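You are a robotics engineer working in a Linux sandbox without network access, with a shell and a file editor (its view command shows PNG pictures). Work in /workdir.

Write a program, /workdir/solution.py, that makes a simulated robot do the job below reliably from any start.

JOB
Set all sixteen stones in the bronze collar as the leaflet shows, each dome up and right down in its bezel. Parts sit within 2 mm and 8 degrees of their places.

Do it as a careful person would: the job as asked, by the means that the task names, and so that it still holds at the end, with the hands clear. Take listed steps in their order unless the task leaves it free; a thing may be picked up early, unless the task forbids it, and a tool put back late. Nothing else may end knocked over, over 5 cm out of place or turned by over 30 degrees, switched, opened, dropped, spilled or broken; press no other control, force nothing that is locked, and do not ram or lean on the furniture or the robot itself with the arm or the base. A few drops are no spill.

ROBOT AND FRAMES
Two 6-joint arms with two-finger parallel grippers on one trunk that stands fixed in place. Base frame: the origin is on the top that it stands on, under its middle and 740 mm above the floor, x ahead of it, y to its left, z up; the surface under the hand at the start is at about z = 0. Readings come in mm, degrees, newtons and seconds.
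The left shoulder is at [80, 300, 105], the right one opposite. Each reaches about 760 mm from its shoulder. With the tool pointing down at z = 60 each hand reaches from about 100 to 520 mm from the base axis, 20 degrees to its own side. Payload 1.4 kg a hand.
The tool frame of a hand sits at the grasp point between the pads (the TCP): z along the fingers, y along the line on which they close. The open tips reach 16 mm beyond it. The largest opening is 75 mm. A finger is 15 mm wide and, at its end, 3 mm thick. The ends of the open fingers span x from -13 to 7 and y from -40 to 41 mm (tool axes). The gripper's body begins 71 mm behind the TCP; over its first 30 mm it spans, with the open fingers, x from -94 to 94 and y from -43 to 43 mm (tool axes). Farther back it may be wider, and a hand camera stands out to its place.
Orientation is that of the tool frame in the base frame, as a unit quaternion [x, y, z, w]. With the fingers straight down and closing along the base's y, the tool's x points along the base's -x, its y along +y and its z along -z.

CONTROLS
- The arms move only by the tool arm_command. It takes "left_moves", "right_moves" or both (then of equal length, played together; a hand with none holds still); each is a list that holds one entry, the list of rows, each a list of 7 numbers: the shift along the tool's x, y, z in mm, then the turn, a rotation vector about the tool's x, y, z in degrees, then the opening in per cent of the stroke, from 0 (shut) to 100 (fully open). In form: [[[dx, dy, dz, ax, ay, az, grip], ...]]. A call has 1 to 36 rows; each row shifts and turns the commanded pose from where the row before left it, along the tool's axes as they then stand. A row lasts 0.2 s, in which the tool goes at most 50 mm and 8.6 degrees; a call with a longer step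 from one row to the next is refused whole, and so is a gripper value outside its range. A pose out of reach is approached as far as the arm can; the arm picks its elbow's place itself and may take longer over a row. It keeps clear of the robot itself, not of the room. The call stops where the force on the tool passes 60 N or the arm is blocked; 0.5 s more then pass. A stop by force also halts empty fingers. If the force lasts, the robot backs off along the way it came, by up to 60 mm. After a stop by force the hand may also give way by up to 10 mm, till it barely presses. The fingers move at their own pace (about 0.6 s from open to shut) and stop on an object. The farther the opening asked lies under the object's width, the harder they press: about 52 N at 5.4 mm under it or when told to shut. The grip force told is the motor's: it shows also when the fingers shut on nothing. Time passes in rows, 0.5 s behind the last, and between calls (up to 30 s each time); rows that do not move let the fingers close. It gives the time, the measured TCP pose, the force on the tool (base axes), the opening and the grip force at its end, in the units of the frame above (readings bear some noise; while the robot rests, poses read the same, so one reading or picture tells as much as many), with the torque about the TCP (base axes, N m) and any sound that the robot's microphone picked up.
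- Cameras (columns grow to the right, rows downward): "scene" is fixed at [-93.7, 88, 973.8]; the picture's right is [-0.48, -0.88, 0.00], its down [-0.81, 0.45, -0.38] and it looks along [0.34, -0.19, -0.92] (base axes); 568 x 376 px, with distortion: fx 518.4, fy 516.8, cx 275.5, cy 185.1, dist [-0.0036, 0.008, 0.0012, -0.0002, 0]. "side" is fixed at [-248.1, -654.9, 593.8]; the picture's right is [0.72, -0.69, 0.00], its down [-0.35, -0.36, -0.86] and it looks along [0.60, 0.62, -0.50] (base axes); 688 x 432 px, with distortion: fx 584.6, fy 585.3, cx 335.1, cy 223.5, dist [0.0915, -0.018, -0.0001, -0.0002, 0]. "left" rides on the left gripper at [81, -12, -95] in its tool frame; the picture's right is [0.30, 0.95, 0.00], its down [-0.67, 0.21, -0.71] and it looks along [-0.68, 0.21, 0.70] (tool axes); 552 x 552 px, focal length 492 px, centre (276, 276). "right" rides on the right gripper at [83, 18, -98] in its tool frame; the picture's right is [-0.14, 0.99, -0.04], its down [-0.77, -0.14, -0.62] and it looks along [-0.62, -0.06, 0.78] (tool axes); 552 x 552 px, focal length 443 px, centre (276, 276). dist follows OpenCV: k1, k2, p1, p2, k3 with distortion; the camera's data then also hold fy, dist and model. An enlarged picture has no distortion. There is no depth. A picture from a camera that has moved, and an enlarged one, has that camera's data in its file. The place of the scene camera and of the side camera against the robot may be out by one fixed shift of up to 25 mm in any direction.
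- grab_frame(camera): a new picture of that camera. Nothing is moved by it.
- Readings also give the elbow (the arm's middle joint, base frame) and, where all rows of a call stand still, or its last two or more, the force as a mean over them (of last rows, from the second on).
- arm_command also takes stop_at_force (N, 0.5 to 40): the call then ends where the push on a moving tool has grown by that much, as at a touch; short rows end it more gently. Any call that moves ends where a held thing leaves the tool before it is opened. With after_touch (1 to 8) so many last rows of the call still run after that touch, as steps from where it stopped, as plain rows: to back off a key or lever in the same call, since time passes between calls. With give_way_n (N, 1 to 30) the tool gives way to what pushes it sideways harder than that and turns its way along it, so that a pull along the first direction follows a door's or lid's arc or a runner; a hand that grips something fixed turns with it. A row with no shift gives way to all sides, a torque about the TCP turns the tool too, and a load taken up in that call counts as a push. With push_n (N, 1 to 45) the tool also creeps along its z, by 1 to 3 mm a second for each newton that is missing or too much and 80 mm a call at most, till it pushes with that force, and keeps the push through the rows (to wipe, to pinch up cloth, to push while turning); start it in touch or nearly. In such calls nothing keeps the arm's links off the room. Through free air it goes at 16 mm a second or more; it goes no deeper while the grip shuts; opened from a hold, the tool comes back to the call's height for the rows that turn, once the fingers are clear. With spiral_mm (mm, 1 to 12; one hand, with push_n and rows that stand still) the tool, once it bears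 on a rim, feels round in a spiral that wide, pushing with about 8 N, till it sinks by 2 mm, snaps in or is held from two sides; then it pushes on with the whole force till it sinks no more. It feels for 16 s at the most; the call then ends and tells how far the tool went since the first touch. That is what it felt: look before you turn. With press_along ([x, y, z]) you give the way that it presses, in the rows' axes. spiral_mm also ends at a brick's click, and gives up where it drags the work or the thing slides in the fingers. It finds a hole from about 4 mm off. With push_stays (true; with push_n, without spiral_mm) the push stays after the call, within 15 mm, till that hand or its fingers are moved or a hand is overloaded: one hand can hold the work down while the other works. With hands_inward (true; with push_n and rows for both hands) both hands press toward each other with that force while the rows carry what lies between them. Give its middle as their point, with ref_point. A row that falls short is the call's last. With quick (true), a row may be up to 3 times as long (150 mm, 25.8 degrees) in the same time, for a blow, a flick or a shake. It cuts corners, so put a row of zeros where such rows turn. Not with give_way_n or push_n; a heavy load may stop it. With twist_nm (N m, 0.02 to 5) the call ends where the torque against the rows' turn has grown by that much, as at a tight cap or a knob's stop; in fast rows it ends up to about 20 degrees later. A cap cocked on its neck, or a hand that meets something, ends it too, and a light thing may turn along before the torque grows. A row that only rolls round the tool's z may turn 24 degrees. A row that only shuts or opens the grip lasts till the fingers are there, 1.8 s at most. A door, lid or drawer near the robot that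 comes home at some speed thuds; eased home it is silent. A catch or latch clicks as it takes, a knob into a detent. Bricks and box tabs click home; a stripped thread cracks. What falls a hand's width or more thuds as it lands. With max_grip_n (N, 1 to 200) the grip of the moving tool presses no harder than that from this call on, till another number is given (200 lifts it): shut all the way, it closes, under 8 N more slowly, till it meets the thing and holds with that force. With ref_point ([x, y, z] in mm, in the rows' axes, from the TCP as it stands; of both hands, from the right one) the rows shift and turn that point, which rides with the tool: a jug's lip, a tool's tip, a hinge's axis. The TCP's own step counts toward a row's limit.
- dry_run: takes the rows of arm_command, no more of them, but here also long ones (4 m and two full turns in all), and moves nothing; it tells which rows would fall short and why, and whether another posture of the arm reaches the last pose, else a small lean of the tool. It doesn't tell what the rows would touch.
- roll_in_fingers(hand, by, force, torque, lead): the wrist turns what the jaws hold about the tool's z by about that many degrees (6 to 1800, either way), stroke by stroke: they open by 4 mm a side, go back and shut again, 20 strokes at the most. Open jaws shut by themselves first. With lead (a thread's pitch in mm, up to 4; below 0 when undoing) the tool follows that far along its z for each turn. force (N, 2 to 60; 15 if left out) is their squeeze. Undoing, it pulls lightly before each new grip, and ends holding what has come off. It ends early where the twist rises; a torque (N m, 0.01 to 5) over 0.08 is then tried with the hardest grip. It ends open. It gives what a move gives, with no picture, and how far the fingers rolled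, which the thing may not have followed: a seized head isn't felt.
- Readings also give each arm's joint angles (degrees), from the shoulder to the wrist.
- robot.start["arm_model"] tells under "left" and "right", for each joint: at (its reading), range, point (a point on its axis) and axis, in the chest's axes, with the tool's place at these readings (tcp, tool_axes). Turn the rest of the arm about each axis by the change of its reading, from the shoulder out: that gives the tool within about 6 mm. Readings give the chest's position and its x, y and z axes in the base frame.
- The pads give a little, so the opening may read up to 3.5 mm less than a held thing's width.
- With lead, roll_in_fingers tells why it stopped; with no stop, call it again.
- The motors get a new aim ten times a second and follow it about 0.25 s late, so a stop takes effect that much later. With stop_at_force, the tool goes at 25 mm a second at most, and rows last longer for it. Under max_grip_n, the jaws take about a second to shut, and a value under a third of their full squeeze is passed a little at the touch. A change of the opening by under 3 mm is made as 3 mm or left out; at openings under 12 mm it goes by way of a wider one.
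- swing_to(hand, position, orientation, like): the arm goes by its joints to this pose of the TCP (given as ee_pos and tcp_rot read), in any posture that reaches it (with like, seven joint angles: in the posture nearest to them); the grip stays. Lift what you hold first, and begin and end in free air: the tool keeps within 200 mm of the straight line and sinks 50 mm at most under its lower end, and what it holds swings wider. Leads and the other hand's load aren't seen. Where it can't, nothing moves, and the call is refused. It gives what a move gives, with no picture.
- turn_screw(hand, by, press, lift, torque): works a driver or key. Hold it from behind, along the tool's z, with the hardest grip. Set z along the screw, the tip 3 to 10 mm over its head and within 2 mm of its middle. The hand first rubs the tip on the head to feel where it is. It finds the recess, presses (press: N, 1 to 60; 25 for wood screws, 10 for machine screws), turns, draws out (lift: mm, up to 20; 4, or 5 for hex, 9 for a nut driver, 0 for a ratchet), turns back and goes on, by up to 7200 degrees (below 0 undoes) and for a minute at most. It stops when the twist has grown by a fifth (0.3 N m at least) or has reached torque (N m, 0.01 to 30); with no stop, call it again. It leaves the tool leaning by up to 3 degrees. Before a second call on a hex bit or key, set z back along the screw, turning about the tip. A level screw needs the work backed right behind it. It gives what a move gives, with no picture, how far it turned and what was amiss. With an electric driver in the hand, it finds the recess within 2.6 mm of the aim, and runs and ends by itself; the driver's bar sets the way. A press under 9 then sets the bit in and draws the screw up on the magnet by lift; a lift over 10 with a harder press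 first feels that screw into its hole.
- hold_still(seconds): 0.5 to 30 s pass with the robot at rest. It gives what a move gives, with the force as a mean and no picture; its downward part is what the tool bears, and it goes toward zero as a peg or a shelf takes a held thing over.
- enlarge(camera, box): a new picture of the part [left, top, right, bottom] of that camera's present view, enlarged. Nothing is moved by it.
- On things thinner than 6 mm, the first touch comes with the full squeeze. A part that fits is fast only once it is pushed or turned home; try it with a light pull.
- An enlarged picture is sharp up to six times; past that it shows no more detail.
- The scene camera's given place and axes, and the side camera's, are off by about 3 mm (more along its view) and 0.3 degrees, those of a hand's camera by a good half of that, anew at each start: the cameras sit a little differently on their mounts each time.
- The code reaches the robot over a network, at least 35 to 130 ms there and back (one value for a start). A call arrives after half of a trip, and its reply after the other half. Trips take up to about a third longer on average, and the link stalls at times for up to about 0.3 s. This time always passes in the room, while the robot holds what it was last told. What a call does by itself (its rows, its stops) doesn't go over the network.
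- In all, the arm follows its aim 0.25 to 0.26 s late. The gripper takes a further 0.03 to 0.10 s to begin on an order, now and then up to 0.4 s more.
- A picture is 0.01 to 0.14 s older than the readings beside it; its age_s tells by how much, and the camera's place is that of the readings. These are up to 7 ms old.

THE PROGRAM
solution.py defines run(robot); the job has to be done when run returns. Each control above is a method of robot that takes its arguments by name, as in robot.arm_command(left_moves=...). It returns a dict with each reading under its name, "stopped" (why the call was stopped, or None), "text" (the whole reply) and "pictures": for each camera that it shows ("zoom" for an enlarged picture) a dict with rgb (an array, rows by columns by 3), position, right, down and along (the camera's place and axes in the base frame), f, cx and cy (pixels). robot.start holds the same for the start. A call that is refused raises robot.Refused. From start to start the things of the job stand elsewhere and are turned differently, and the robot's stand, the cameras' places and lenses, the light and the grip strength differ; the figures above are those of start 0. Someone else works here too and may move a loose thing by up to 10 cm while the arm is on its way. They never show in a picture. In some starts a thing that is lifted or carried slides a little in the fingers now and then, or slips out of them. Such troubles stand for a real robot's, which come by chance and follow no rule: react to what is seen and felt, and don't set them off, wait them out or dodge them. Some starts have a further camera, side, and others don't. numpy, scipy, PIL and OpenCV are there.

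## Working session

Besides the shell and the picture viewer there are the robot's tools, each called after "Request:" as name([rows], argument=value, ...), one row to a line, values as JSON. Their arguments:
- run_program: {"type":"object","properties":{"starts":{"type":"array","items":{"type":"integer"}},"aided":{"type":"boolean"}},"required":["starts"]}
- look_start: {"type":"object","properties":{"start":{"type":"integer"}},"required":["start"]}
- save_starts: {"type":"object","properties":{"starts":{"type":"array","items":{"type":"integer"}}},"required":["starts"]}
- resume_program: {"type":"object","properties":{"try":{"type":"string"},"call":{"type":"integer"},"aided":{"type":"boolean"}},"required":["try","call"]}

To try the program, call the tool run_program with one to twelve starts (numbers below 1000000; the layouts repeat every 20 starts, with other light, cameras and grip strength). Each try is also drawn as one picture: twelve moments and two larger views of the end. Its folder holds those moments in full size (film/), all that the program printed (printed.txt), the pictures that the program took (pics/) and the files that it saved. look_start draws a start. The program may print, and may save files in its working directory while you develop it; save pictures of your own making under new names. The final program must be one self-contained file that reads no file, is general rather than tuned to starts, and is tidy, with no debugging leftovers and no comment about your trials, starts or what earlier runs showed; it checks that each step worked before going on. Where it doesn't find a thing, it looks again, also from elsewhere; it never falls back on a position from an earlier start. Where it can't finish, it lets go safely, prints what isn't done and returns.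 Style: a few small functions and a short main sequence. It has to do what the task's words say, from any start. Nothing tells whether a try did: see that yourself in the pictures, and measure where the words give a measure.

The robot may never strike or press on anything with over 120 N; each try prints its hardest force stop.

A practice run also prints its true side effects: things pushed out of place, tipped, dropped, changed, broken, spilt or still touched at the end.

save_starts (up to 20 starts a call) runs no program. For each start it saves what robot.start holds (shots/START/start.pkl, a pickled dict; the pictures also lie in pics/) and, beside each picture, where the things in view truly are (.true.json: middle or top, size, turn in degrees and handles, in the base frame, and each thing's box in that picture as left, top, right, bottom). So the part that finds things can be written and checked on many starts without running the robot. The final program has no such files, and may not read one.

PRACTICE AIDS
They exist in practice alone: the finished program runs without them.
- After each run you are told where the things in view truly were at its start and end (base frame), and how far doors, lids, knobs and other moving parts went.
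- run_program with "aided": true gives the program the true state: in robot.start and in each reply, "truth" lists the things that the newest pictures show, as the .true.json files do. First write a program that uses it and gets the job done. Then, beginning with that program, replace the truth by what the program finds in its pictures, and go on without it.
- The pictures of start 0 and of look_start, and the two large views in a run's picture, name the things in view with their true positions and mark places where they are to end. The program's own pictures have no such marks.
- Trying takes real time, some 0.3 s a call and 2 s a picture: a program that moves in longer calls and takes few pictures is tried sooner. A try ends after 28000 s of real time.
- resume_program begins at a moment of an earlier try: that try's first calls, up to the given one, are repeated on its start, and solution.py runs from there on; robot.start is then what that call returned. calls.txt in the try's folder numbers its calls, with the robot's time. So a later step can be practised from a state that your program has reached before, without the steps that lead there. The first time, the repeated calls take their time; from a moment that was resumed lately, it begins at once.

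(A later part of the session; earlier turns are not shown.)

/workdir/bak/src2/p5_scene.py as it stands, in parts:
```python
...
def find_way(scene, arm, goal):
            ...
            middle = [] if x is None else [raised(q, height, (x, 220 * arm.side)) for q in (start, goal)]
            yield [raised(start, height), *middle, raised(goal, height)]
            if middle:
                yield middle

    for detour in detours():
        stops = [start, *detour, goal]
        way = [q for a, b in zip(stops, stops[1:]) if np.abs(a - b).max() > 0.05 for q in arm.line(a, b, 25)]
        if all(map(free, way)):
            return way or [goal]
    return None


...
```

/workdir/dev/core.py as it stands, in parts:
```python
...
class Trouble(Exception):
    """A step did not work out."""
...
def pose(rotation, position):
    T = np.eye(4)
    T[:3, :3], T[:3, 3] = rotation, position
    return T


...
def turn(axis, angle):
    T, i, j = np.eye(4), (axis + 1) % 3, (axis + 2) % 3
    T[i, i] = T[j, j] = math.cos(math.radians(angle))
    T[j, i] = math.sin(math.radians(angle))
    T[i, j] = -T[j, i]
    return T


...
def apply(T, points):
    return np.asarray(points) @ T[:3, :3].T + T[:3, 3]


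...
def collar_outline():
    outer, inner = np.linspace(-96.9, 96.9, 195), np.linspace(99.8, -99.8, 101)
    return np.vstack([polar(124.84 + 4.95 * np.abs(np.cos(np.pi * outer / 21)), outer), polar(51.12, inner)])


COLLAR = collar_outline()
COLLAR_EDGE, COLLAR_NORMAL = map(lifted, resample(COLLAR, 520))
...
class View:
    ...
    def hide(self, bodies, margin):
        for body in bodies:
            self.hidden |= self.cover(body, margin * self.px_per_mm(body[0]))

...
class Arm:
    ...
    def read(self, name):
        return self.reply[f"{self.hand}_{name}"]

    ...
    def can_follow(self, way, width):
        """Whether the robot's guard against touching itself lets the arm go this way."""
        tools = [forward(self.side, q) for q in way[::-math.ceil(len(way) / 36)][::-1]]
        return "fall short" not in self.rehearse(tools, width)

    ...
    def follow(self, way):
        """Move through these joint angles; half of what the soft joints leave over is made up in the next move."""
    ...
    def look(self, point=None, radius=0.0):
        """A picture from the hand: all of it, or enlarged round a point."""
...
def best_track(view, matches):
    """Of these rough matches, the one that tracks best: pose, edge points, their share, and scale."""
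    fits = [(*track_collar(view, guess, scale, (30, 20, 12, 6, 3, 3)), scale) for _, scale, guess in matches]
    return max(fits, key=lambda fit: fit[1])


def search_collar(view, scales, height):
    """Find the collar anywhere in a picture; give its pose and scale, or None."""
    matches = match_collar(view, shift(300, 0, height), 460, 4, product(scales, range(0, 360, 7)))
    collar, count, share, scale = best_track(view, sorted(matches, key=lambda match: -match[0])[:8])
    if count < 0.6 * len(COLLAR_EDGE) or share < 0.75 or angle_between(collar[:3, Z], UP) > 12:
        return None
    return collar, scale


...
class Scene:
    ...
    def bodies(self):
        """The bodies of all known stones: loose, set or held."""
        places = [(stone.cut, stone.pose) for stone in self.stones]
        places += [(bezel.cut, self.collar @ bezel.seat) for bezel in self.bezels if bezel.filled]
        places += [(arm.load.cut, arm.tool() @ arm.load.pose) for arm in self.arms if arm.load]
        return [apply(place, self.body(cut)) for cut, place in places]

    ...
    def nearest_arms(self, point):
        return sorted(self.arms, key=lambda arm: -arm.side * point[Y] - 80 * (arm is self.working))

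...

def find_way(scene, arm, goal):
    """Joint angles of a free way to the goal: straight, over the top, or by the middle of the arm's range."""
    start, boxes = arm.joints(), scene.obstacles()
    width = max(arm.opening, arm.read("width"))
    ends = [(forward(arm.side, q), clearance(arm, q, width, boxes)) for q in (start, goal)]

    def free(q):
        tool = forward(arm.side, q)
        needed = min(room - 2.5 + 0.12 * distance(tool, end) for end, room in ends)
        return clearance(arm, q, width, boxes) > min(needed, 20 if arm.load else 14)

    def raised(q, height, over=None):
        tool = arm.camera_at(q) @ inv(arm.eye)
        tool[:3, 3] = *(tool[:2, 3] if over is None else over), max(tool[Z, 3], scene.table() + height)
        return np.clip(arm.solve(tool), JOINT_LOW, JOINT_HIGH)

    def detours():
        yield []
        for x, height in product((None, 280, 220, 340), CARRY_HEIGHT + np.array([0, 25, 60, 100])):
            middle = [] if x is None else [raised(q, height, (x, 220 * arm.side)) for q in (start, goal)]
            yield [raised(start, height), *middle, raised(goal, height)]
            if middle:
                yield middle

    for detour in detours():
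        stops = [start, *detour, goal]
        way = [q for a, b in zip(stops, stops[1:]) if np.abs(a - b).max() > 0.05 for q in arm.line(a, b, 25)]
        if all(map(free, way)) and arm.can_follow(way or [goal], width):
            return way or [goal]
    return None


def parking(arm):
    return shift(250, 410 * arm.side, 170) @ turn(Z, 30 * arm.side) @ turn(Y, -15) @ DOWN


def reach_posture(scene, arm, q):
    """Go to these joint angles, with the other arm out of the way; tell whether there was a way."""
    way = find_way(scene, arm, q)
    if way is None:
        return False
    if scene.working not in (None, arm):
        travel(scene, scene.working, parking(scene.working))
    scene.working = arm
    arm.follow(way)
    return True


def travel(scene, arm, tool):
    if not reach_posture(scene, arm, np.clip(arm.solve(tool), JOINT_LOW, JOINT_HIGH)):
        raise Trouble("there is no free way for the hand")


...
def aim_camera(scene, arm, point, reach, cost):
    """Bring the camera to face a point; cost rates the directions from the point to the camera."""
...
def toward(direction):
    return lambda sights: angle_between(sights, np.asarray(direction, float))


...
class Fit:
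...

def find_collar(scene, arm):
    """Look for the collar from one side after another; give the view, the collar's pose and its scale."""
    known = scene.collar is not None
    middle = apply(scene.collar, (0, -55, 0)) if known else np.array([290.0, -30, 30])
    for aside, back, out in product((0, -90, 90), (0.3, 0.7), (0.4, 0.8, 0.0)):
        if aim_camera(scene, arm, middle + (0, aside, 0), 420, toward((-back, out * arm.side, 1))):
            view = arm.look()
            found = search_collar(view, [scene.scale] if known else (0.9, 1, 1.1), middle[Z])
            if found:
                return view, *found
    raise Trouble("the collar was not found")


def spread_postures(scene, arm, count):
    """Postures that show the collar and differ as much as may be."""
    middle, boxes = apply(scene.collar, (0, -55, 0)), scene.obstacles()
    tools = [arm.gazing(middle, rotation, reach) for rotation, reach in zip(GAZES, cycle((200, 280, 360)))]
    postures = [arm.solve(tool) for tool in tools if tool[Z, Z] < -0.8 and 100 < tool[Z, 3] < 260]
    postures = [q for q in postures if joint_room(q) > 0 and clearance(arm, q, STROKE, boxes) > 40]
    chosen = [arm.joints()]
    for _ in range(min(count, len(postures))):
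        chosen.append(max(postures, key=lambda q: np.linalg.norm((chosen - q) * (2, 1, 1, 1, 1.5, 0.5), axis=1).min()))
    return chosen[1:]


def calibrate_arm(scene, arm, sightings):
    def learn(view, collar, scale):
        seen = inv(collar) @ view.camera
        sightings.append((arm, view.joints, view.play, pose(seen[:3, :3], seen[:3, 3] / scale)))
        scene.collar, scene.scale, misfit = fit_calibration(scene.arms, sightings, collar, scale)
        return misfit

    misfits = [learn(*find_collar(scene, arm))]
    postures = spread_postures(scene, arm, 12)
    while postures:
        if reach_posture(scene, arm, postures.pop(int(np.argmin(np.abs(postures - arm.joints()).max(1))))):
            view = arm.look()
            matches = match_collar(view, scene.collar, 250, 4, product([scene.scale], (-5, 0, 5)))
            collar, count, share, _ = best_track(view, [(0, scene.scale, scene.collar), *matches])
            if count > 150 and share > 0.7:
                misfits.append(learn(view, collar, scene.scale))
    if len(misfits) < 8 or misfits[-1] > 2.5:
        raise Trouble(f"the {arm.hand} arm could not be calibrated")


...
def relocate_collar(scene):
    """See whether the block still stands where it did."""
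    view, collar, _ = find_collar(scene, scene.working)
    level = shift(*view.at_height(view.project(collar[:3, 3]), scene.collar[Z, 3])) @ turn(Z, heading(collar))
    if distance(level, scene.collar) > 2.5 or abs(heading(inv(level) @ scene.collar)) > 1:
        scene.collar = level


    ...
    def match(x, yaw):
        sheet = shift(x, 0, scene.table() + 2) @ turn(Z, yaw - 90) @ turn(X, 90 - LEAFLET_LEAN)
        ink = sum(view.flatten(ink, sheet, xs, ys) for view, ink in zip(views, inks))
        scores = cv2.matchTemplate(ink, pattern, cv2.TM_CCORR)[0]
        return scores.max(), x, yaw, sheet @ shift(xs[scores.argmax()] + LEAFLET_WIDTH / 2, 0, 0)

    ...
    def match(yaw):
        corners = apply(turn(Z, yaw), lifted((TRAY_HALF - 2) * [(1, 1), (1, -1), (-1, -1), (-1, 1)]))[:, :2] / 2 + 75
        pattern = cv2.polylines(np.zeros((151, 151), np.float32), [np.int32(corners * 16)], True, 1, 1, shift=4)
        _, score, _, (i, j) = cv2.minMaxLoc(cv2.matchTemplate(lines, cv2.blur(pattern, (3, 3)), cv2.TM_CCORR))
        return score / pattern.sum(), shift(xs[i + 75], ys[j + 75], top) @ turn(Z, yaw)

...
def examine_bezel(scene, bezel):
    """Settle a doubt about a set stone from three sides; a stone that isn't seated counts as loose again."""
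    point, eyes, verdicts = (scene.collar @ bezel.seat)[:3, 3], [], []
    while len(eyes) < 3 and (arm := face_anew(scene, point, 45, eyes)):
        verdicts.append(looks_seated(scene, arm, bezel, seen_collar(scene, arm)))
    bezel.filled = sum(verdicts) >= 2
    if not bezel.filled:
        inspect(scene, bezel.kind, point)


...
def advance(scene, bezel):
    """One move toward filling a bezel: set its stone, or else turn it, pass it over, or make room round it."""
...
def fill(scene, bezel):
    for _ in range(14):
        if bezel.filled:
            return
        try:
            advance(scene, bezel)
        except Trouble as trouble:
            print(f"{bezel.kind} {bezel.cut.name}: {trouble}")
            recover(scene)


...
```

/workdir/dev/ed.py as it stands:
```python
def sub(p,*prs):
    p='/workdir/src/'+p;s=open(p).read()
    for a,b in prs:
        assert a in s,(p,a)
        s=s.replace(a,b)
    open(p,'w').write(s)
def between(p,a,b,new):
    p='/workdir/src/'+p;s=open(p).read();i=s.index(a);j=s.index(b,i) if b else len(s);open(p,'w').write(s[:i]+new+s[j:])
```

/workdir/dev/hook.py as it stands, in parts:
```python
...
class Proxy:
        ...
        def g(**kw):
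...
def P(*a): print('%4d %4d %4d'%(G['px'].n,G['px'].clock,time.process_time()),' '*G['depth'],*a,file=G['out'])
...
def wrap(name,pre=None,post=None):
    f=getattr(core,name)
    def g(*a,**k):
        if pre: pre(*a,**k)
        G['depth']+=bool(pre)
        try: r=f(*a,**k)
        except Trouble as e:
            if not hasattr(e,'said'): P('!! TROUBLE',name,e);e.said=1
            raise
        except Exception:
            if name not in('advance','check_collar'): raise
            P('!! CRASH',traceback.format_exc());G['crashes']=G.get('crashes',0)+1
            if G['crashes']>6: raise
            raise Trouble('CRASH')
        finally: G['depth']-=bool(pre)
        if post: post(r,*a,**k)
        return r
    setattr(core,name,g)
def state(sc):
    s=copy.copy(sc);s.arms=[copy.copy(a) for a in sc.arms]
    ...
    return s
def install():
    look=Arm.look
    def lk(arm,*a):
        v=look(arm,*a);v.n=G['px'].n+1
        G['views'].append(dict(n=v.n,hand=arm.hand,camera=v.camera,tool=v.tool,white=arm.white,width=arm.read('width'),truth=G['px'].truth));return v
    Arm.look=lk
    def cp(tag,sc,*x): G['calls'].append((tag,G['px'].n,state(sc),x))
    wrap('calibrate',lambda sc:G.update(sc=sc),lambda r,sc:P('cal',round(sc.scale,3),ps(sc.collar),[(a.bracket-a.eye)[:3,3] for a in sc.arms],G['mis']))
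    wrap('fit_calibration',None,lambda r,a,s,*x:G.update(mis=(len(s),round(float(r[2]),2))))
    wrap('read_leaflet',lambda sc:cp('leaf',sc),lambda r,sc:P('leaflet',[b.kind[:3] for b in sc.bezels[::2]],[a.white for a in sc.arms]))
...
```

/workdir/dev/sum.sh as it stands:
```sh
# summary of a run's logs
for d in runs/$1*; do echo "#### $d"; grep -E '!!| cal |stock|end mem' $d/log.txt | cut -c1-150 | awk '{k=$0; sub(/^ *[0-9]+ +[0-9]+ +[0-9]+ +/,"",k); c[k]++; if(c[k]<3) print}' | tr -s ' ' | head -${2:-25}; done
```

View /workdir/out/show.jpg

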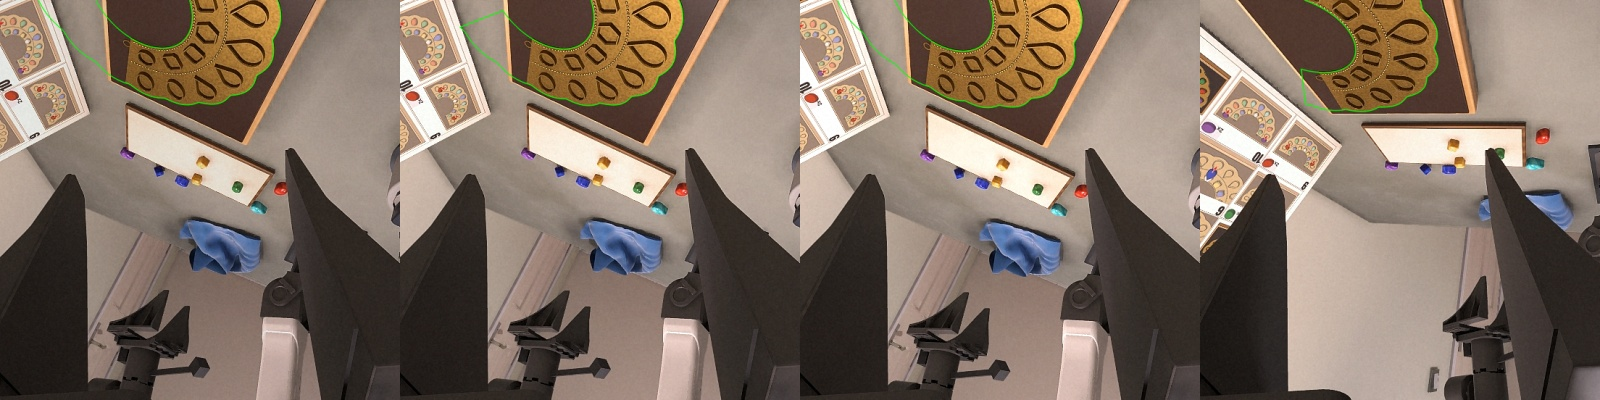

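```bash
cd /workdir && cat > /tmp/e.py <<'E'
import sys;sys.path.insert(0,'dev')
from ed import *
between('p7_calibrate.py','def find_collar','def spread_postures','''def find_collar(scene, arms):
    """Look for the collar from one side after another; give the view, the collar's pose and its scale."""
    known = scene.collar is not None
    middle = apply(scene.collar, (0, -55, 0)) if known else np.array([290.0, -30, 30])
    for out, aside, arm, reach in product((0.4, 0.9, -0.2), (0, -70, 70), arms, (420, 350, 290)):
        if aim_camera(scene, arm, middle + (0, aside, 0), reach, toward((-0.3, out * arm.side, 1))):
            view = arm.look()
            view.hide(scene.bodies(), 0)
            if found := search_collar(view, [scene.scale] if known else (0.9, 1, 1.1), middle[Z]):
                return view, *found
    raise Trouble("the collar was not found")


''')
sub('p7_calibrate.py',("find_collar(scene, arm))]","find_collar(scene, [arm]))]"),("find_collar(scene, scene.working)","find_collar(scene, [scene.working] if scene.working.load else scene.nearest_arms((0, 0)))"))
sub('p4_collar.py',('''    collar, count, share, scale = best_track(view, sorted(matches, key=lambda match: -match[0])[:8])
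    if count < 0.6 * len(COLLAR_EDGE) or share < 0.75 or''','''    collar, _, _, scale = best_track(view, sorted(matches, key=lambda match: -match[0])[:8])
    collar, count, share, _ = best_track(view, [(0, scale, collar @ turn(Z, SCALLOP * i)) for i in range(-3, 4)])
    if count < 0.6 * len(COLLAR_EDGE) or share < 0.82 or'''))
sub('p1_shapes.py',("np.pi * outer / 21))","np.pi * outer / SCALLOP))"),("COLLAR = collar_outline()","SCALLOP = 21\nCOLLAR = collar_outline()"))
sub('p5_scene.py',('''def find_way(scene, arm, goal):
    """Joint angles of a free way to the goal''','''def free_ways(scene, arm, goal, width):
    """Joint angles along free ways to the goal'''),('''    width = max(arm.opening, arm.read("width"))
    ends''','''    ends'''),('''        if all(map(free, way)) and arm.can_follow(way or [goal], width):
            return way or [goal]
    return None
''','''        if all(map(free, way)):
            yield way or [goal]
'''))
between('p5_scene.py','    way = find_way(scene, arm, q)','def travel','''    width = max(arm.opening, arm.read("width"))
    for way in free_ways(scene, arm, q, width):
        if scene.working is not arm:
            travel(scene, scene.working, parking(scene.working))
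            scene.working = arm
        if arm.can_follow(way, width):
            arm.follow(way)
            return True
    return False


''')
sub('p9b_handle.py',('''    point, eyes, verdicts = (scene.collar @ bezel.seat)[:3, 3], [], []
''','''    point, eyes, verdicts = (scene.collar @ bezel.seat)[:3, 3], [], []
    scene.stones = [stone for stone in scene.stones if stone.kind != bezel.kind or math.dist(stone.pose[:3, 3], point) > 9]
'''),('''    for _ in range(14):
        if bezel.filled:
            return
        try:
            advance(scene, bezel)
''','''    for attempt in range(18):
        if bezel.filled:
            return
        try:
            if attempt % 6 == 5 and not scene.working.load:
                examine_bezel(scene, bezel)
            else:
                advance(scene, bezel)
'''))
s=open('dev/hook.py').read()
s=s.replace("    setattr(core,name,g)\n","    g.__name__=name;setattr(core,name,g)\n").replace("    install()\n","    install();core.print=lambda t:P('PRINT',t) if ':' in t and not t.startswith('Not') else print(t)\n")
open('dev/hook.py','w').write(s)
E
python /tmp/e.py; sh build.sh; grep -n "find_way" dev/core.py
```

```text
(no output)
```

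Request:
run_program(starts=[16,21,27,28,30,32,35,37,38])

```text
start 16: the program ran to its end; ended at 2113 s after 1589 calls; force stops 0; side effects: none; picture: runs/020_start16/film.png
truly, at the start (base frame, mm): collar setting block middle [266.0, -109.0, 13.0], turned -102.0 degrees; amethyst oval middle [383.0, -381.0, 3.0], turned 29.0 degrees; carnelian oval middle [219.0, -338.0, 11.0], turned 96.0 degrees; malachite drop middle [296.0, -305.0, 11.0], turned -12.0 degrees; turquoise drop middle [178.0, -342.0, 11.0], turned 17.0 degrees; large lapis drop middle [305.0, 221.0, 8.0], turned -6.0 degrees; turquoise drop middle [174.0, 226.0, 3.0], turned 81.0 degrees; malachite drop middle [285.0, -429.0, 3.0], turned 161.0 degrees; carnelian oval middle [150.0, 145.0, 3.0], turned -32.0 degrees; amethyst oval middle [406.0, 205.0, 3.0], turned -99.0 degrees; malachite cabochon middle [379.0, -425.0, 3.0], turned -55.0 degrees; lapis square middle [246.0, -255.0, 3.0], turned 77.0 degrees; amber square middle [277.0, 191.0, 11.0], turned 1.0 degrees; howlite hexagon middle [163.0, -297.0, 11.0], turned -51.0 degrees; amber square middle [266.0, 135.0, 11.0], turned 141.0 degrees; lapis square middle [350.0, 224.0, 4.0], turned 177.0 degrees
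truly, at the end (base frame, mm): collar setting block middle [266.0, -109.0, 13.0], turned -102.0 degrees; amethyst oval middle [324.0, -18.0, 33.0], turned 174.0 degrees; carnelian oval middle [252.0, -198.0, 33.0], turned 141.0 degrees; malachite drop middle [228.0, -171.0, 33.0], turned -59.0 degrees; turquoise drop middle [230.0, -64.0, 33.0], turned -123.0 degrees; large lapis drop middle [216.0, -98.0, 33.0], turned -101.0 degrees; turquoise drop middle [215.0, -136.0, 33.0], turned -81.0 degrees; malachite drop middle [254.0, -38.0, 33.0], turned -144.0 degrees; carnelian oval middle [288.0, -22.0, 33.0], turned 15.0 degrees; amethyst oval middle [285.0, -216.0, 33.0], turned 162.0 degrees; malachite cabochon middle [318.0, -55.0, 33.0], turned 29.0 degrees; lapis square middle [267.0, -162.0, 33.0], turned 133.0 degrees; amber square middle [252.0, -136.0, 33.0], turned -75.0 degrees; howlite hexagon middle [251.0, -106.0, 33.0], turned -161.0 degrees; amber square middle [265.0, -78.0, 33.0], turned -128.0 degrees; lapis square middle [288.0, -60.0, 33.0], turned -66.0 degrees
All sixteen stones are set.

start 21: the program ran to its end; ended at 377 s after 274 calls; force stops 0; side effects: none; picture: runs/020_start21/film.png
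truly, at the start (base frame, mm): collar setting block middle [284.0, -57.0, 16.0], turned 8.0 degrees; carnelian oval middle [389.0, 222.0, 14.0], turned 129.0 degrees; amethyst oval middle [306.0, -365.0, 10.0], turned -17.0 degrees; malachite drop middle [228.0, -325.0, 14.0], turned -59.0 degrees; turquoise drop middle [378.0, 181.0, 14.0], turned -19.0 degrees; large lapis drop middle [421.0, 278.0, 14.0], turned -88.0 degrees; turquoise drop middle [222.0, 317.0, 6.0], turned 78.0 degrees; malachite drop middle [406.0, -219.0, 10.0], turned 13.0 degrees; amethyst oval middle [357.0, -348.0, 14.0], turned -31.0 degrees; carnelian oval middle [301.0, -332.0, 14.0], turned 44.0 degrees; malachite cabochon middle [388.0, 264.0, 14.0], turned -107.0 degrees; lapis square middle [340.0, 174.0, 14.0], turned 44.0 degrees; amber square middle [268.0, -257.0, 14.0], turned 104.0 degrees; howlite hexagon middle [393.0, -309.0, 14.0], turned 175.0 degrees; amber square middle [238.0, 184.0, 14.0], turned -128.0 degrees; lapis square middle [326.0, -271.0, 14.0], turned 159.0 degrees
truly, at the end (base frame, mm): collar setting block middle [284.0, -57.0, 16.0], turned 8.0 degrees; carnelian oval middle [389.0, 222.0, 14.0], turned 129.0 degrees; amethyst oval middle [306.0, -365.0, 10.0], turned -17.0 degrees; malachite drop middle [228.0, -325.0, 14.0], turned -59.0 degrees; turquoise drop middle [378.0, 181.0, 14.0], turned -19.0 degrees; large lapis drop middle [421.0, 278.0, 14.0], turned -88.0 degrees; turquoise drop middle [222.0, 317.0, 6.0], turned 78.0 degrees; malachite drop middle [406.0, -219.0, 10.0], turned 13.0 degrees; amethyst oval middle [357.0, -348.0, 14.0], turned -31.0 degrees; carnelian oval middle [301.0, -332.0, 14.0], turned 44.0 degrees; malachite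 cabochon middle [388.0, 264.0, 14.0], turned -107.0 degrees; lapis square middle [340.0, 174.0, 14.0], turned 44.0 degrees; amber square middle [268.0, -257.0, 14.0], turned 104.0 degrees; howlite hexagon middle [393.0, -309.0, 14.0], turned 175.0 degrees; amber square middle [238.0, 184.0, 14.0], turned -128.0 degrees; lapis square middle [326.0, -271.0, 14.0], turned 159.0 degrees
Not done. Not set or not checked: all.

start 27: the program ran to its end; ended at 1806 s after 1313 calls; force stops 0; side effects: none; picture: runs/020_start27/film.png
truly, at the start (base frame, mm): collar setting block middle [317.0, -124.0, 14.0], turned -97.0 degrees; carnelian oval middle [327.0, -445.0, 5.0], turned -74.0 degrees; amethyst oval middle [281.0, -316.0, 14.0], turned 75.0 degrees; malachite drop middle [361.0, -419.0, 14.0], turned 143.0 degrees; turquoise drop middle [207.0, -350.0, 14.0], turned 160.0 degrees; large lapis drop middle [329.0, 170.0, 14.0], turned -2.0 degrees; turquoise drop middle [290.0, 184.0, 14.0], turned 57.0 degrees; malachite drop middle [391.0, 130.0, 14.0], turned -48.0 degrees; amethyst oval middle [332.0, -342.0, 14.0], turned 130.0 degrees; carnelian oval middle [388.0, 61.0, 5.0], turned 61.0 degrees; malachite cabochon middle [362.0, -351.0, 14.0], turned -7.0 degrees; lapis square middle [455.0, -395.0, 4.0], turned -6.0 degrees; amber square middle [219.0, 211.0, 5.0], turned 26.0 degrees; howlite hexagon middle [406.0, -329.0, 14.0], turned -30.0 degrees; amber square middle [449.0, 187.0, 5.0], turned -179.0 degrees; lapis square middle [343.0, 125.0, 14.0], turned 149.0 degrees
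truly, at the end (base frame, mm): collar setting block middle [264.0, -93.0, 14.0], turned -100.0 degrees; carnelian oval middle [284.0, -195.0, 34.0], turned -16.0 degrees; amethyst oval middle [283.0, -8.0, 34.0], turned -163.0 degrees; malachite drop middle [252.0, -24.0, 34.0], turned -142.0 degrees; turquoise drop middle [228.0, -51.0, 34.0], turned -121.0 degrees; large lapis drop middle [216.0, -84.0, 34.0], turned -100.0 degrees; turquoise drop middle [215.0, -119.0, 34.0], turned -79.0 degrees; malachite drop middle [229.0, -153.0, 34.0], turned -58.0 degrees; amethyst oval middle [253.0, -179.0, 34.0], turned 143.0 degrees; carnelian oval middle [319.0, -4.0, 34.0], turned -5.0 degrees; malachite cabochon middle [313.0, -40.0, 34.0], turned -11.0 degrees; lapis square middle [267.0, -144.0, 34.0], turned -136.0 degrees; amber square middle [262.0, -64.0, 34.0], turned 53.0 degrees; howlite hexagon middle [251.0, -91.0, 34.0], turned -101.0 degrees; amber square middle [252.0, -119.0, 34.0], turned -163.0 degrees; lapis square middle [284.0, -46.0, 34.0], turned 26.0 degrees
All sixteen stones are set.

start 28: the program ran to its end; ended at 1730 s after 1408 calls; force stops 0; side effects: none; picture: runs/020_start28/film.png
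truly, at the start (base frame, mm): collar setting block middle [296.0, -102.0, 17.0], turned -90.0 degrees; amethyst oval middle [343.0, -368.0, 15.0], turned -12.0 degrees; carnelian oval middle [205.0, -357.0, 15.0], turned -174.0 degrees; malachite drop middle [234.0, -383.0, 15.0], turned 83.0 degrees; turquoise drop middle [188.0, 132.0, 15.0], turned -95.0 degrees; large lapis drop middle [308.0, 201.0, 15.0], turned -99.0 degrees; turquoise drop middle [165.0, 211.0, 5.0], turned -100.0 degrees; malachite drop middle [284.0, -412.0, 15.0], turned -75.0 degrees; carnelian oval middle [395.0, -376.0, 15.0], turned -91.0 degrees; amethyst oval middle [391.0, 216.0, 15.0], turned -86.0 degrees; malachite cabochon middle [253.0, 109.0, 15.0], turned 3.0 degrees; lapis square middle [313.0, -334.0, 15.0], turned 173.0 degrees; amber square middle [270.0, 138.0, 15.0], turned -136.0 degrees; howlite hexagon middle [337.0, -404.0, 15.0], turned -64.0 degrees; amber square middle [323.0, 71.0, 5.0], turned -38.0 degrees; lapis square middle [272.0, -375.0, 15.0], turned -169.0 degrees
truly, at the end (base frame, mm): collar setting block middle [296.0, -102.0, 17.0], turned -90.0 degrees; amethyst oval middle [341.0, -214.0, 39.0], turned 174.0 degrees; carnelian oval middle [301.0, -202.0, 39.0], turned -27.0 degrees; malachite drop middle [267.0, -27.0, 39.0], turned -132.0 degrees; turquoise drop middle [247.0, -62.0, 39.0], turned -111.0 degrees; large lapis drop middle [239.0, -103.0, 39.0], turned -90.0 degrees; turquoise drop middle [247.0, -143.0, 39.0], turned -69.0 degrees; malachite drop middle [268.0, -178.0, 39.0], turned -48.0 degrees; carnelian oval middle [300.0, -2.0, 39.0], turned 27.0 degrees; amethyst oval middle [339.0, 10.0, 39.0], turned -174.0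 degrees; malachite cabochon middle [340.0, -31.0, 39.0], turned 97.0 degrees; lapis square middle [310.0, -160.0, 39.0], turned 144.0 degrees; amber square middle [287.0, -70.0, 39.0], turned -27.0 degrees; howlite hexagon middle [280.0, -103.0, 39.0], turned -30.0 degrees; amber square middle [288.0, -135.0, 39.0], turned -63.0 degrees; lapis square middle [309.0, -44.0, 39.0], turned -54.0 degrees
All sixteen stones are set.

start 30: the program ran to its end; ended at 381 s after 274 calls; force stops 0; side effects: none; picture: runs/020_start30/film.png
truly, at the start (base frame, mm): collar setting block middle [287.0, -47.0, 9.0], turned 7.0 degrees; amethyst oval middle [359.0, 244.0, 8.0], turned 109.0 degrees; carnelian oval middle [457.0, -261.0, 8.0], turned 131.0 degrees; malachite drop middle [192.0, -270.0, -2.0], turned 41.0 degrees; turquoise drop middle [279.0, 262.0, 8.0], turned 1.0 degrees; large lapis drop middle [222.0, 223.0, 8.0], turned -174.0 degrees; turquoise drop middle [354.0, -311.0, 8.0], turned -1.0 degrees; malachite drop middle [351.0, 304.0, 8.0], turned -101.0 degrees; carnelian oval middle [371.0, -211.0, 8.0], turned -146.0 degrees; amethyst oval middle [265.0, -239.0, 8.0], turned 82.0 degrees; malachite cabochon middle [319.0, -318.0, 8.0], turned 161.0 degrees; lapis square middle [435.0, -206.0, 8.0], turned 20.0 degrees; amber square middle [267.0, 317.0, 8.0], turned -78.0 degrees; howlite hexagon middle [424.0, -283.0, 8.0], turned 58.0 degrees; amber square middle [259.0, 176.0, -1.0], turned 148.0 degrees; lapis square middle [328.0, 192.0, 8.0], turned 165.0 degrees
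truly, at the end (base frame, mm): collar setting block middle [287.0, -47.0, 9.0], turned 7.0 degrees; amethyst oval middle [359.0, 244.0, 8.0], turned 109.0 degrees; carnelian oval middle [457.0, -261.0, 8.0], turned 131.0 degrees; malachite drop middle [192.0, -270.0, -2.0], turned 41.0 degrees; turquoise drop middle [279.0, 262.0, 8.0], turned 1.0 degrees; large lapis drop middle [222.0, 223.0, 8.0], turned -174.0 degrees; turquoise drop middle [354.0, -311.0, 8.0], turned -1.0 degrees; malachite drop middle [351.0, 304.0, 8.0], turned -101.0 degrees; carnelian oval middle [371.0, -211.0, 8.0], turned -146.0 degrees; amethyst oval middle [265.0, -239.0, 8.0], turned 82.0 degrees; malachite cabochon middle [319.0, -318.0, 8.0], turned 161.0 degrees; lapis square middle [435.0, -206.0, 8.0], turned 20.0 degrees; amber square middle [267.0, 317.0, 8.0], turned -78.0 degrees; howlite hexagon middle [424.0, -283.0, 8.0], turned 58.0 degrees; amber square middle [259.0, 176.0, -1.0], turned 148.0 degrees; lapis square middle [328.0, 192.0, 8.0], turned 165.0 degrees
Not done. Not set or not checked: all.

start 32: the program ran to its end; ended at 2227 s after 1713 calls; force stops 0; side effects: none; picture: runs/020_start32/film.png
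truly, at the start (base frame, mm): collar setting block middle [292.0, 29.0, 16.0], turned -11.0 degrees; carnelian oval middle [389.0, -333.0, 13.0], turned -106.0 degrees; amethyst oval middle [257.0, -210.0, 13.0], turned -73.0 degrees; malachite drop middle [359.0, -328.0, 13.0], turned -166.0 degrees; turquoise drop middle [410.0, -279.0, 4.0], turned -42.0 degrees; large lapis drop middle [419.0, 231.0, 13.0], turned 56.0 degrees; turquoise drop middle [200.0, -178.0, 13.0], turned -74.0 degrees; malachite drop middle [275.0, 298.0, 13.0], turned 14.0 degrees; amethyst oval middle [258.0, 219.0, 13.0], turned 49.0 degrees; carnelian oval middle [461.0, 173.0, 9.0], turned 89.0 degrees; malachite cabochon middle [208.0, -225.0, 13.0], turned 14.0 degrees; lapis square middle [381.0, 193.0, 13.0], turned -83.0 degrees; amber square middle [247.0, 179.0, 13.0], turned -144.0 degrees; howlite hexagon middle [254.0, -279.0, 13.0], turned 45.0 degrees; amber square middle [208.0, -287.0, 13.0], turned 177.0 degrees; lapis square middle [398.0, 301.0, 4.0], turned -101.0 degrees
truly, at the end (base frame, mm): collar setting block middle [292.0, 29.0, 16.0], turned -11.0 degrees; carnelian oval middle [190.0, 93.0, 38.0], turned 86.0 degrees; amethyst oval middle [195.0, 52.0, 38.0], turned -74.0 degrees; malachite drop middle [361.0, -12.0, 38.0], turned 32.0 degrees; turquoise drop middle [323.0, -27.0, 38.0], turned 10.0 degrees; large lapis drop middle [282.0, -27.0, 38.0], turned -11.0 degrees; turquoise drop middle [244.0, -12.0, 38.0], turned -32.0 degrees; malachite drop middle [212.0, 16.0, 38.0], turned -53.0 degrees; amethyst oval middle [392.0, 15.0, 38.0], turned 52.0 degrees; carnelian oval middle [411.0, 51.0, 38.0], turned 73.0 degrees; malachite cabochon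 middle [371.0, 60.0, 38.0], turned -92.0 degrees; lapis square middle [237.0, 53.0, 38.0], turned -155.0 degrees; amber square middle [258.0, 27.0, 38.0], turned 52.0 degrees; howlite hexagon middle [290.0, 13.0, 38.0], turned 49.0 degrees; amber square middle [323.0, 15.0, 38.0], turned -164.0 degrees; lapis square middle [352.0, 31.0, 38.0], turned 133.0 degrees
All sixteen stones are set.

start 35: the program ran to its end; ended at 1895 s after 1571 calls; force stops 0; side effects: none; picture: runs/020_start35/film.png
truly, at the start (base frame, mm): collar setting block middle [265.0, -23.0, 13.0], turned -3.0 degrees; amethyst oval middle [317.0, -368.0, 1.0], turned -94.0 degrees; carnelian oval middle [265.0, -297.0, 10.0], turned 5.0 degrees; malachite drop middle [327.0, -332.0, 10.0], turned -111.0 degrees; turquoise drop middle [348.0, -221.0, 6.0], turned -8.0 degrees; large lapis drop middle [268.0, 222.0, 10.0], turned 36.0 degrees; turquoise drop middle [434.0, 267.0, 1.0], turned 37.0 degrees; malachite drop middle [339.0, -248.0, 10.0], turned 61.0 degrees; carnelian oval middle [376.0, 174.0, 10.0], turned -94.0 degrees; amethyst oval middle [196.0, 206.0, 1.0], turned -28.0 degrees; malachite cabochon middle [441.0, -239.0, 1.0], turned -75.0 degrees; lapis square middle [248.0, -215.0, 1.0], turned 90.0 degrees; amber square middle [246.0, 162.0, 10.0], turned -34.0 degrees; howlite hexagon middle [226.0, -247.0, 10.0], turned -109.0 degrees; amber square middle [222.0, 280.0, 1.0], turned -33.0 degrees; lapis square middle [359.0, 144.0, 10.0], turned -92.0 degrees
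truly, at the end (base frame, mm): collar setting block middle [265.0, -23.0, 13.0], turned -3.0 degrees; amethyst oval middle [378.0, 15.0, 35.0], turned 81.0 degrees; carnelian oval middle [365.0, -23.0, 35.0], turned 60.0 degrees; malachite drop middle [189.0, -46.0, 35.0], turned -45.0 degrees; turquoise drop middle [223.0, -69.0, 35.0], turned -24.0 degrees; large lapis drop middle [262.0, -78.0, 35.0], turned -3.0 degrees; turquoise drop middle [302.0, -74.0, 35.0], turned 18.0 degrees; malachite drop middle [338.0, -54.0, 35.0], turned 39.0 degrees; carnelian oval middle [166.0, -12.0, 35.0], turned 114.0 degrees; amethyst oval middle [156.0, 27.0, 35.0], turned -87.0 degrees; malachite cabochon middle [337.0, 18.0, 35.0], turned 45.0 degrees; lapis square middle [323.0, -13.0, 35.0], turned 141.0 degrees; amber square middle [232.0, -29.0, 35.0], turned 149.0 degrees; howlite hexagon middle [264.0, -38.0, 35.0], turned 177.0 degrees; lapis square middle [209.0, -6.0, 35.0], turned -57.0 degrees; malachite cabochon middle [197.0, 26.0, 35.0], turned -47.0 degrees
All sixteen stones are set.

start 37: the program ran to its end; ended at 22426 s after 15692 calls; force stops 1, the hardest at 62 N; side effects: none; picture: runs/020_start37/film.png
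truly, at the start (base frame, mm): collar setting block middle [266.0, -5.0, 10.0], turned -176.0 degrees; amethyst oval middle [420.0, -318.0, 7.0], turned 78.0 degrees; carnelian oval middle [185.0, -243.0, 7.0], turned 83.0 degrees; malachite drop middle [417.0, 246.0, 7.0], turned 33.0 degrees; turquoise drop middle [352.0, -233.0, 7.0], turned 57.0 degrees; large lapis drop middle [268.0, 285.0, 7.0], turned -155.0 degrees; turquoise drop middle [256.0, 143.0, -2.0], turned 140.0 degrees; malachite drop middle [218.0, -227.0, 7.0], turned -85.0 degrees; carnelian oval middle [415.0, 152.0, 7.0], turned 20.0 degrees; amethyst oval middle [269.0, -341.0, 7.0], turned 74.0 degrees; malachite cabochon middle [375.0, -376.0, -2.0], turned -1.0 degrees; lapis square middle [356.0, 199.0, 7.0], turned -144.0 degrees; amber square middle [231.0, 274.0, 7.0], turned 174.0 degrees; howlite hexagon middle [388.0, -298.0, 7.0], turned 127.0 degrees; amber square middle [294.0, 208.0, 7.0], turned -55.0 degrees; lapis square middle [174.0, 216.0, -2.0], turned 104.0 degrees
truly, at the end (base frame, mm): collar setting block middle [266.0, -5.0, 10.0], turned -176.0 degrees; amethyst oval middle [158.0, -56.0, 32.0], turned 88.0 degrees; carnelian oval middle [365.0, -3.0, 32.0], turned 120.0 degrees; malachite drop middle [190.0, 17.0, 32.0], turned -136.0 degrees; turquoise drop middle [303.0, 46.0, 32.0], turned 163.0 degrees; large lapis drop middle [262.0, 51.0, 32.0], turned -176.0 degrees; turquoise drop middle [222.0, 41.0, 32.0], turned -157.0 degrees; malachite drop middle [338.0, 27.0, 32.0], turned 141.0 degrees; carnelian oval middle [168.0, -17.0, 32.0], turned 66.0 degrees; amethyst oval middle [379.0, -42.0, 32.0], turned 99.0 degrees; malachite cabochon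 middle [199.0, -54.0, 32.0], turned 104.0 degrees; lapis square middle [324.0, -15.0, 32.0], turned -140.0 degrees; amber square middle [233.0, 0.0, 32.0], turned 31.0 degrees; howlite hexagon middle [265.0, 10.0, 32.0], turned 124.0 degrees; amber square middle [298.0, 5.0, 32.0], turned -113.0 degrees; lapis square middle [209.0, -22.0, 32.0], turned 58.0 degrees
All sixteen stones are set.

start 38: the program ran to its end; ended at 2614 s after 2271 calls; force stops 0; side effects: none; picture: runs/020_start38/film.png
truly, at the start (base frame, mm): collar setting block middle [267.0, -90.0, 16.0], turned -88.0 degrees; amethyst oval middle [255.0, -331.0, 15.0], turned -116.0 degrees; carnelian oval middle [220.0, -318.0, 15.0], turned -88.0 degrees; malachite drop middle [272.0, -378.0, 15.0], turned -25.0 degrees; turquoise drop middle [322.0, -452.0, 6.0], turned -118.0 degrees; large lapis drop middle [279.0, 230.0, 6.0], turned 84.0 degrees; turquoise drop middle [307.0, 132.0, 15.0], turned -11.0 degrees; malachite drop middle [387.0, -378.0, 6.0], turned 142.0 degrees; carnelian oval middle [281.0, 89.0, 15.0], turned 155.0 degrees; amethyst oval middle [203.0, 92.0, 15.0], turned 124.0 degrees; malachite cabochon middle [267.0, -272.0, 6.0], turned 120.0 degrees; lapis square middle [341.0, 123.0, 15.0], turned 36.0 degrees; amber square middle [427.0, 198.0, 6.0], turned 162.0 degrees; howlite hexagon middle [470.0, -398.0, 6.0], turned -98.0 degrees; amber square middle [340.0, -299.0, 15.0], turned -55.0 degrees; lapis square middle [374.0, 195.0, 15.0], turned -57.0 degrees
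truly, at the end (base frame, mm): collar setting block middle [325.0, -115.0, 16.0], turned -93.0 degrees; amethyst oval middle [368.0, -19.0, 36.0], turned 3.0 degrees; carnelian oval middle [326.0, -203.0, 36.0], turned 150.0 degrees; malachite drop middle [304.0, -48.0, 36.0], turned -133.0 degrees; turquoise drop middle [280.0, -149.0, 36.0], turned -71.0 degrees; large lapis drop middle [275.0, -113.0, 36.0], turned -93.0 degrees; malachite drop middle [298.0, -180.0, 36.0], turned -51.0 degrees; carnelian oval middle [333.0, -27.0, 36.0], turned -156.0 degrees; amethyst oval middle [359.0, -215.0, 36.0], turned 171.0 degrees; malachite cabochon middle [362.0, -179.0, 36.0], turned -107.0 degrees; amber square middle [316.0, -143.0, 36.0], turned 115.0 degrees; howlite hexagon middle [311.0, -114.0, 36.0], turned 27.0 degrees; amber square middle [319.0, -86.0, 36.0], turned 61.0 degrees; lapis square middle [335.0, -167.0, 36.0], turned 52.0 degrees; malachite cabochon middle [367.0, -55.0, 36.0], turned -124.0 degrees; polishing cloth middle [261.0, 476.0, 17.0], its own corners [[318.0, 548.0, 0.0], [267.0, 559.0, 7.0], [231.0, 384.0, 0.0], [342.0, 457.0, 12.0]], 29% lying open
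All sixteen stones are set.
```

```bash
cd /workdir; sh dev/sum.sh 020 | grep -v "end mem"
```

```text
#### runs/020_start16
 129 151 11 cal 0.959 (310.6 -119.6 29.0 t0 h-100) [array([ 0.43, -1.37, 0.34]), array([-1.63, 0.56, -1.05])] (26, 0.9)
 602 936 127 stock 16 trays 2 missing []
 617 946 127 !! TROUBLE pick the stone no longer lies as it did
1512 2043 173 !! relocated (310.6 -119.6 29.0 t0 h-100) (309.8 -122.7 29.0 t0 h-101)
1519 2048 173 !! NOT SEATED amber-squa 0.38 seen 0.56 [ 0.1 -0. -0.1 0.2 -0. -0.3]
1532 2048 173 !! NOT SEATED ameth-oval 0.00 seen 0.00 [0. 0. 0. 0. 0. 0.]
#### runs/020_start21
 130 149 11 cal 0.961 (284.5 -13.4 29.2 t0 h6) [array([0.2 , 0.28, 0.03]), array([ 0.91, -0.83, -2.24])] (26, 0.73)
 176 215 35 !! TROUBLE read_leaflet the leaflet could not be read
 224 291 59 !! TROUBLE read_leaflet the leaflet could not be read
#### runs/020_start27
 129 162 10 cal 0.924 (359.9 -122.9 29.1 t0 h-96) [array([ 1.47, -1.12, -2.46]), array([0.19, 0.06, 0.21])] (25, 0.84)
 603 977 113 !! relocated (359.9 -122.9 29.1 t0 h-96) (305.5 -96.2 29.1 t0 h-99)
 603 977 113 stock 16 trays 2 missing []
#### runs/020_start28
 131 144 11 cal 1.066 (355.1 -107.3 30.8 t0 h-91) [array([1.67, 2.05, 1.5 ]), array([-1.19, -1.91, -1.04])] (26, 1.07)
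 570 843 109 stock 16 trays 2 missing []
1334 1655 133 !! NOT SEATED ameth-oval 0.14 seen 0.07 [ 0.1 -0. 0. 0. 0. 0.1]
1335 1655 133 !! NOT SEATED ameth-oval 0.00 seen 0.00 [0. 0. 0. 0. 0. 0.]
1355 1670 134 !! NOT SEATED carne-oval 0.14 seen 0.06 [-0.1 -0.2 -0.1 -0.1 -0. 0.1]
1357 1670 134 !! NOT SEATED ameth-oval 0.00 seen 0.00 [0. 0. 0. 0. 0. 0.]
#### runs/020_start30
 130 153 11 cal 0.987 (275.0 5.1 24.3 t0 h7) [array([-0.08, -1.64, -0.13]), array([ 0.68, 0.3 , -0.61])] (26, 0.84)
 176 219 35 !! TROUBLE read_leaflet the leaflet could not be read
 224 295 60 !! TROUBLE read_leaflet the leaflet could not be read
#### runs/020_start32
 130 154 11 cal 1.071 (289.1 94.8 32.6 t0 h-8) [array([ 2.66, 2.05, -2.78]), array([-2.44, -0.36, -0.41])] (26, 1.05)
 594 913 123 stock 16 trays 2 missing []
1090 1546 163 !! NOT SEATED lapis-larg 0.02 seen 0.56 [-0. -0. -0. 0. 0. -0.]
1095 1553 163 !! NOT SEATED lapis-larg 0.05 seen 0.62 [-0. 0.1 -0. 0. -0.1 0.2]
1100 1562 164 !! NOT SEATED lapis-larg 0.07 seen 0.61 [-0.2 0.1 0. -0. -0.1 0.1]
1104 1565 164 !! UNSET
1693 2195 194 !! NOT SEATED carne-oval 0.43 seen 0.21 [-0. 0.2 -0. -0.1 -0. 0. ]
#### runs/020_start35
 135 143 11 cal 1.056 (265.3 38.9 28.5 t0 h-1) [array([ 2.41, 1.38, -2.21]), array([-2.93, 1.72, -0.84])] (26, 0.7)
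 563 857 99 stock 16 trays 2 missing []
1384 1717 140 !! STOP stopped in row 3 (right hand): the held thing left the tool; the commanded pose is now the measured one
1384 1717 140 !! TROUBLE let_go a move ended early: stopped in row 3 (right hand): the held thing left the tool; the commanded pose is now the me
#### runs/020_start37
 130 140 10 cal 1.055 (260.5 -59.2 28.0 t0 h-176) [array([ 0.11, -0.12, -1.27]), array([ 0.36, 0.72, -0.52])] (25, 0.85)
 590 881 122 stock 15 trays 1 missing ['howlite']
 791 1092 130 !! TROUBLE pick there is no free way for the hand
 823 1134 139 !! TROUBLE pick there is no free way for the hand
 829 1146 139 !! relocated (260.5 -59.2 28.0 t0 h-176) (262.8 -56.9 28.0 t0 h-176)
 904 1242 151 !! FORCE left [-3.0, -5.2, -36.2]
 904 1242 151 !! TROUBLE pick a move fell short
 905 1244 151 !! STOP stopped in row 6 (left hand): the force on the tool passed its limit at 62 N (the readings are from after the stop) (hand on 
 909 1248 151 !! relocated (262.8 -56.9 28.0 t0 h-176) (259.7 -58.5 28.0 t0 h-176)
1434 1928 210 !! NOT SEATED lapis-larg 0.03 seen 0.01 [-0.1 -0.1 -0. -0. -0.1 0.2]
2118 2882 261 !! TROUBLE advance the stone was not found
2609 3626 305 !! TROUBLE advance the stone was not found
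3061 4254 339 !! relocated (259.7 -58.5 28.0 t0 h-176) (261.0 -60.7 28.0 t0 h-176)
3517 4905 378 !! NOT SEATED malac-drop 0.05 seen 0.53 [-0. 0. 0. -0. -0. -0.]
3522 4912 378 !! NOT SEATED malac-drop 0.05 seen 0.62 [-0.1 -0. -0. 0. 0. -0.1]
3527 4921 378 !! NOT SEATED malac-drop 0.02 seen 0.53 [ 0. -0. -0. 0. -0. 0.]
3531 4925 379 !! UNSET
5882 8360 586 !! NOT SEATED malac-drop 0.05 seen 0.53 [-0. 0. -0. 0. -0. -0.]
5887 8367 586 !! NOT SEATED malac-drop 0.06 seen 0.64 [-0.2 -0.1 -0. 0. -0.1 0.1]
5892 8376 586 !! NOT SEATED malac-drop 0.02 seen 0.53 [ 0. -0. -0. -0. -0. -0.]
5896 8380 587 !! UNSET
8293 12026 815 !! NOT SEATED malac-drop 0.05 seen 0.53 [-0. -0. 0. 0. 0. -0.]
8298 12034 815 !! NOT SEATED malac-drop 0.05 seen 0.64 [-0. -0. -0. -0. 0. -0.1]
8303 12043 815 !! NOT SEATED malac-drop 0.02 seen 0.53 [ 0. -0. -0. 0. -0. 0.]
10255 14841 912 !! NOT SEATED carne-oval 0.03 seen 0.60 [ 0. -0. 0. -0. -0. -0.]
#### runs/020_start38
 123 135 11 !! TROUBLE calibrate the right arm could not be calibrated
 255 275 22 cal 0.943 (308.3 -90.1 31.9 t0 h-89) [array([ 3.18, -0.18, -2.8 ]), array([ 0.24, 0.02, -1.9 ])] (26, 0.77)
 762 1091 148 !! relocated (308.3 -90.1 31.9 t0 h-89) (364.9 -119.2 31.9 t0 h-93)
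 762 1091 148 stock 16 trays 2 missing []
 762 1091 149 !! TROUBLE pick there is no free way for the hand
 782 1116 151 !! TROUBLE pick there is no free way for the hand
 788 1125 151 !! relocated (364.9 -119.2 31.9 t0 h-93) (364.0 -124.0 31.9 t0 h-93)
 807 1157 153 !! relocated (364.0 -124.0 31.9 t0 h-93) (366.1 -119.8 31.9 t0 h-93)
 850 1223 158 !! NOT SEATED howli-hexa 0.06 seen 0.54 [-0.1 0. 0.1 -0. 0. -0. ]
 855 1229 158 !! NOT SEATED howli-hexa 0.05 seen 0.54 [ 0. -0. -0. 0. 0. -0.]
 860 1234 158 !! NOT SEATED howli-hexa 0.09 seen 0.65 [ 0.1 0.1 -0. 0. -0.1 0. ]
 864 1237 158 !! UNSET
 963 1393 169 !! NOT SEATED howli-hexa 0.04 seen 0.55 [-0. 0. 0. -0. -0. 0.]
 968 1399 169 !! NOT SEATED howli-hexa 0.05 seen 0.56 [-0. -0. -0. 0. 0. 0.]
 973 1404 169 !! NOT SEATED howli-hexa 0.09 seen 0.65 [ 0.1 0.1 -0.1 0. -0.1 -0. ]
 977 1407 169 !! UNSET
1077 1563 181 !! NOT SEATED howli-hexa 0.03 seen 0.56 [-0. 0. 0. -0. -0. 0.]
1082 1570 181 !! NOT SEATED howli-hexa 0.05 seen 0.54 [ 0. -0. -0. 0. 0. -0.]
1087 1574 181 !! NOT SEATED howli-hexa 0.08 seen 0.65 [ 0.1 0.1 -0. 0. -0.1 0. ]
1732 2263 198 !! TROUBLE pick the fingers did not get round the stone
2086 2406 205 !! NOT SEATED ameth-oval 0.41 seen 0.20 [ 0.2 0.2 -0. -0. 0. -0.2]
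2157 2502 211 !! TROUBLE put_down there is no place to put the stone down
```

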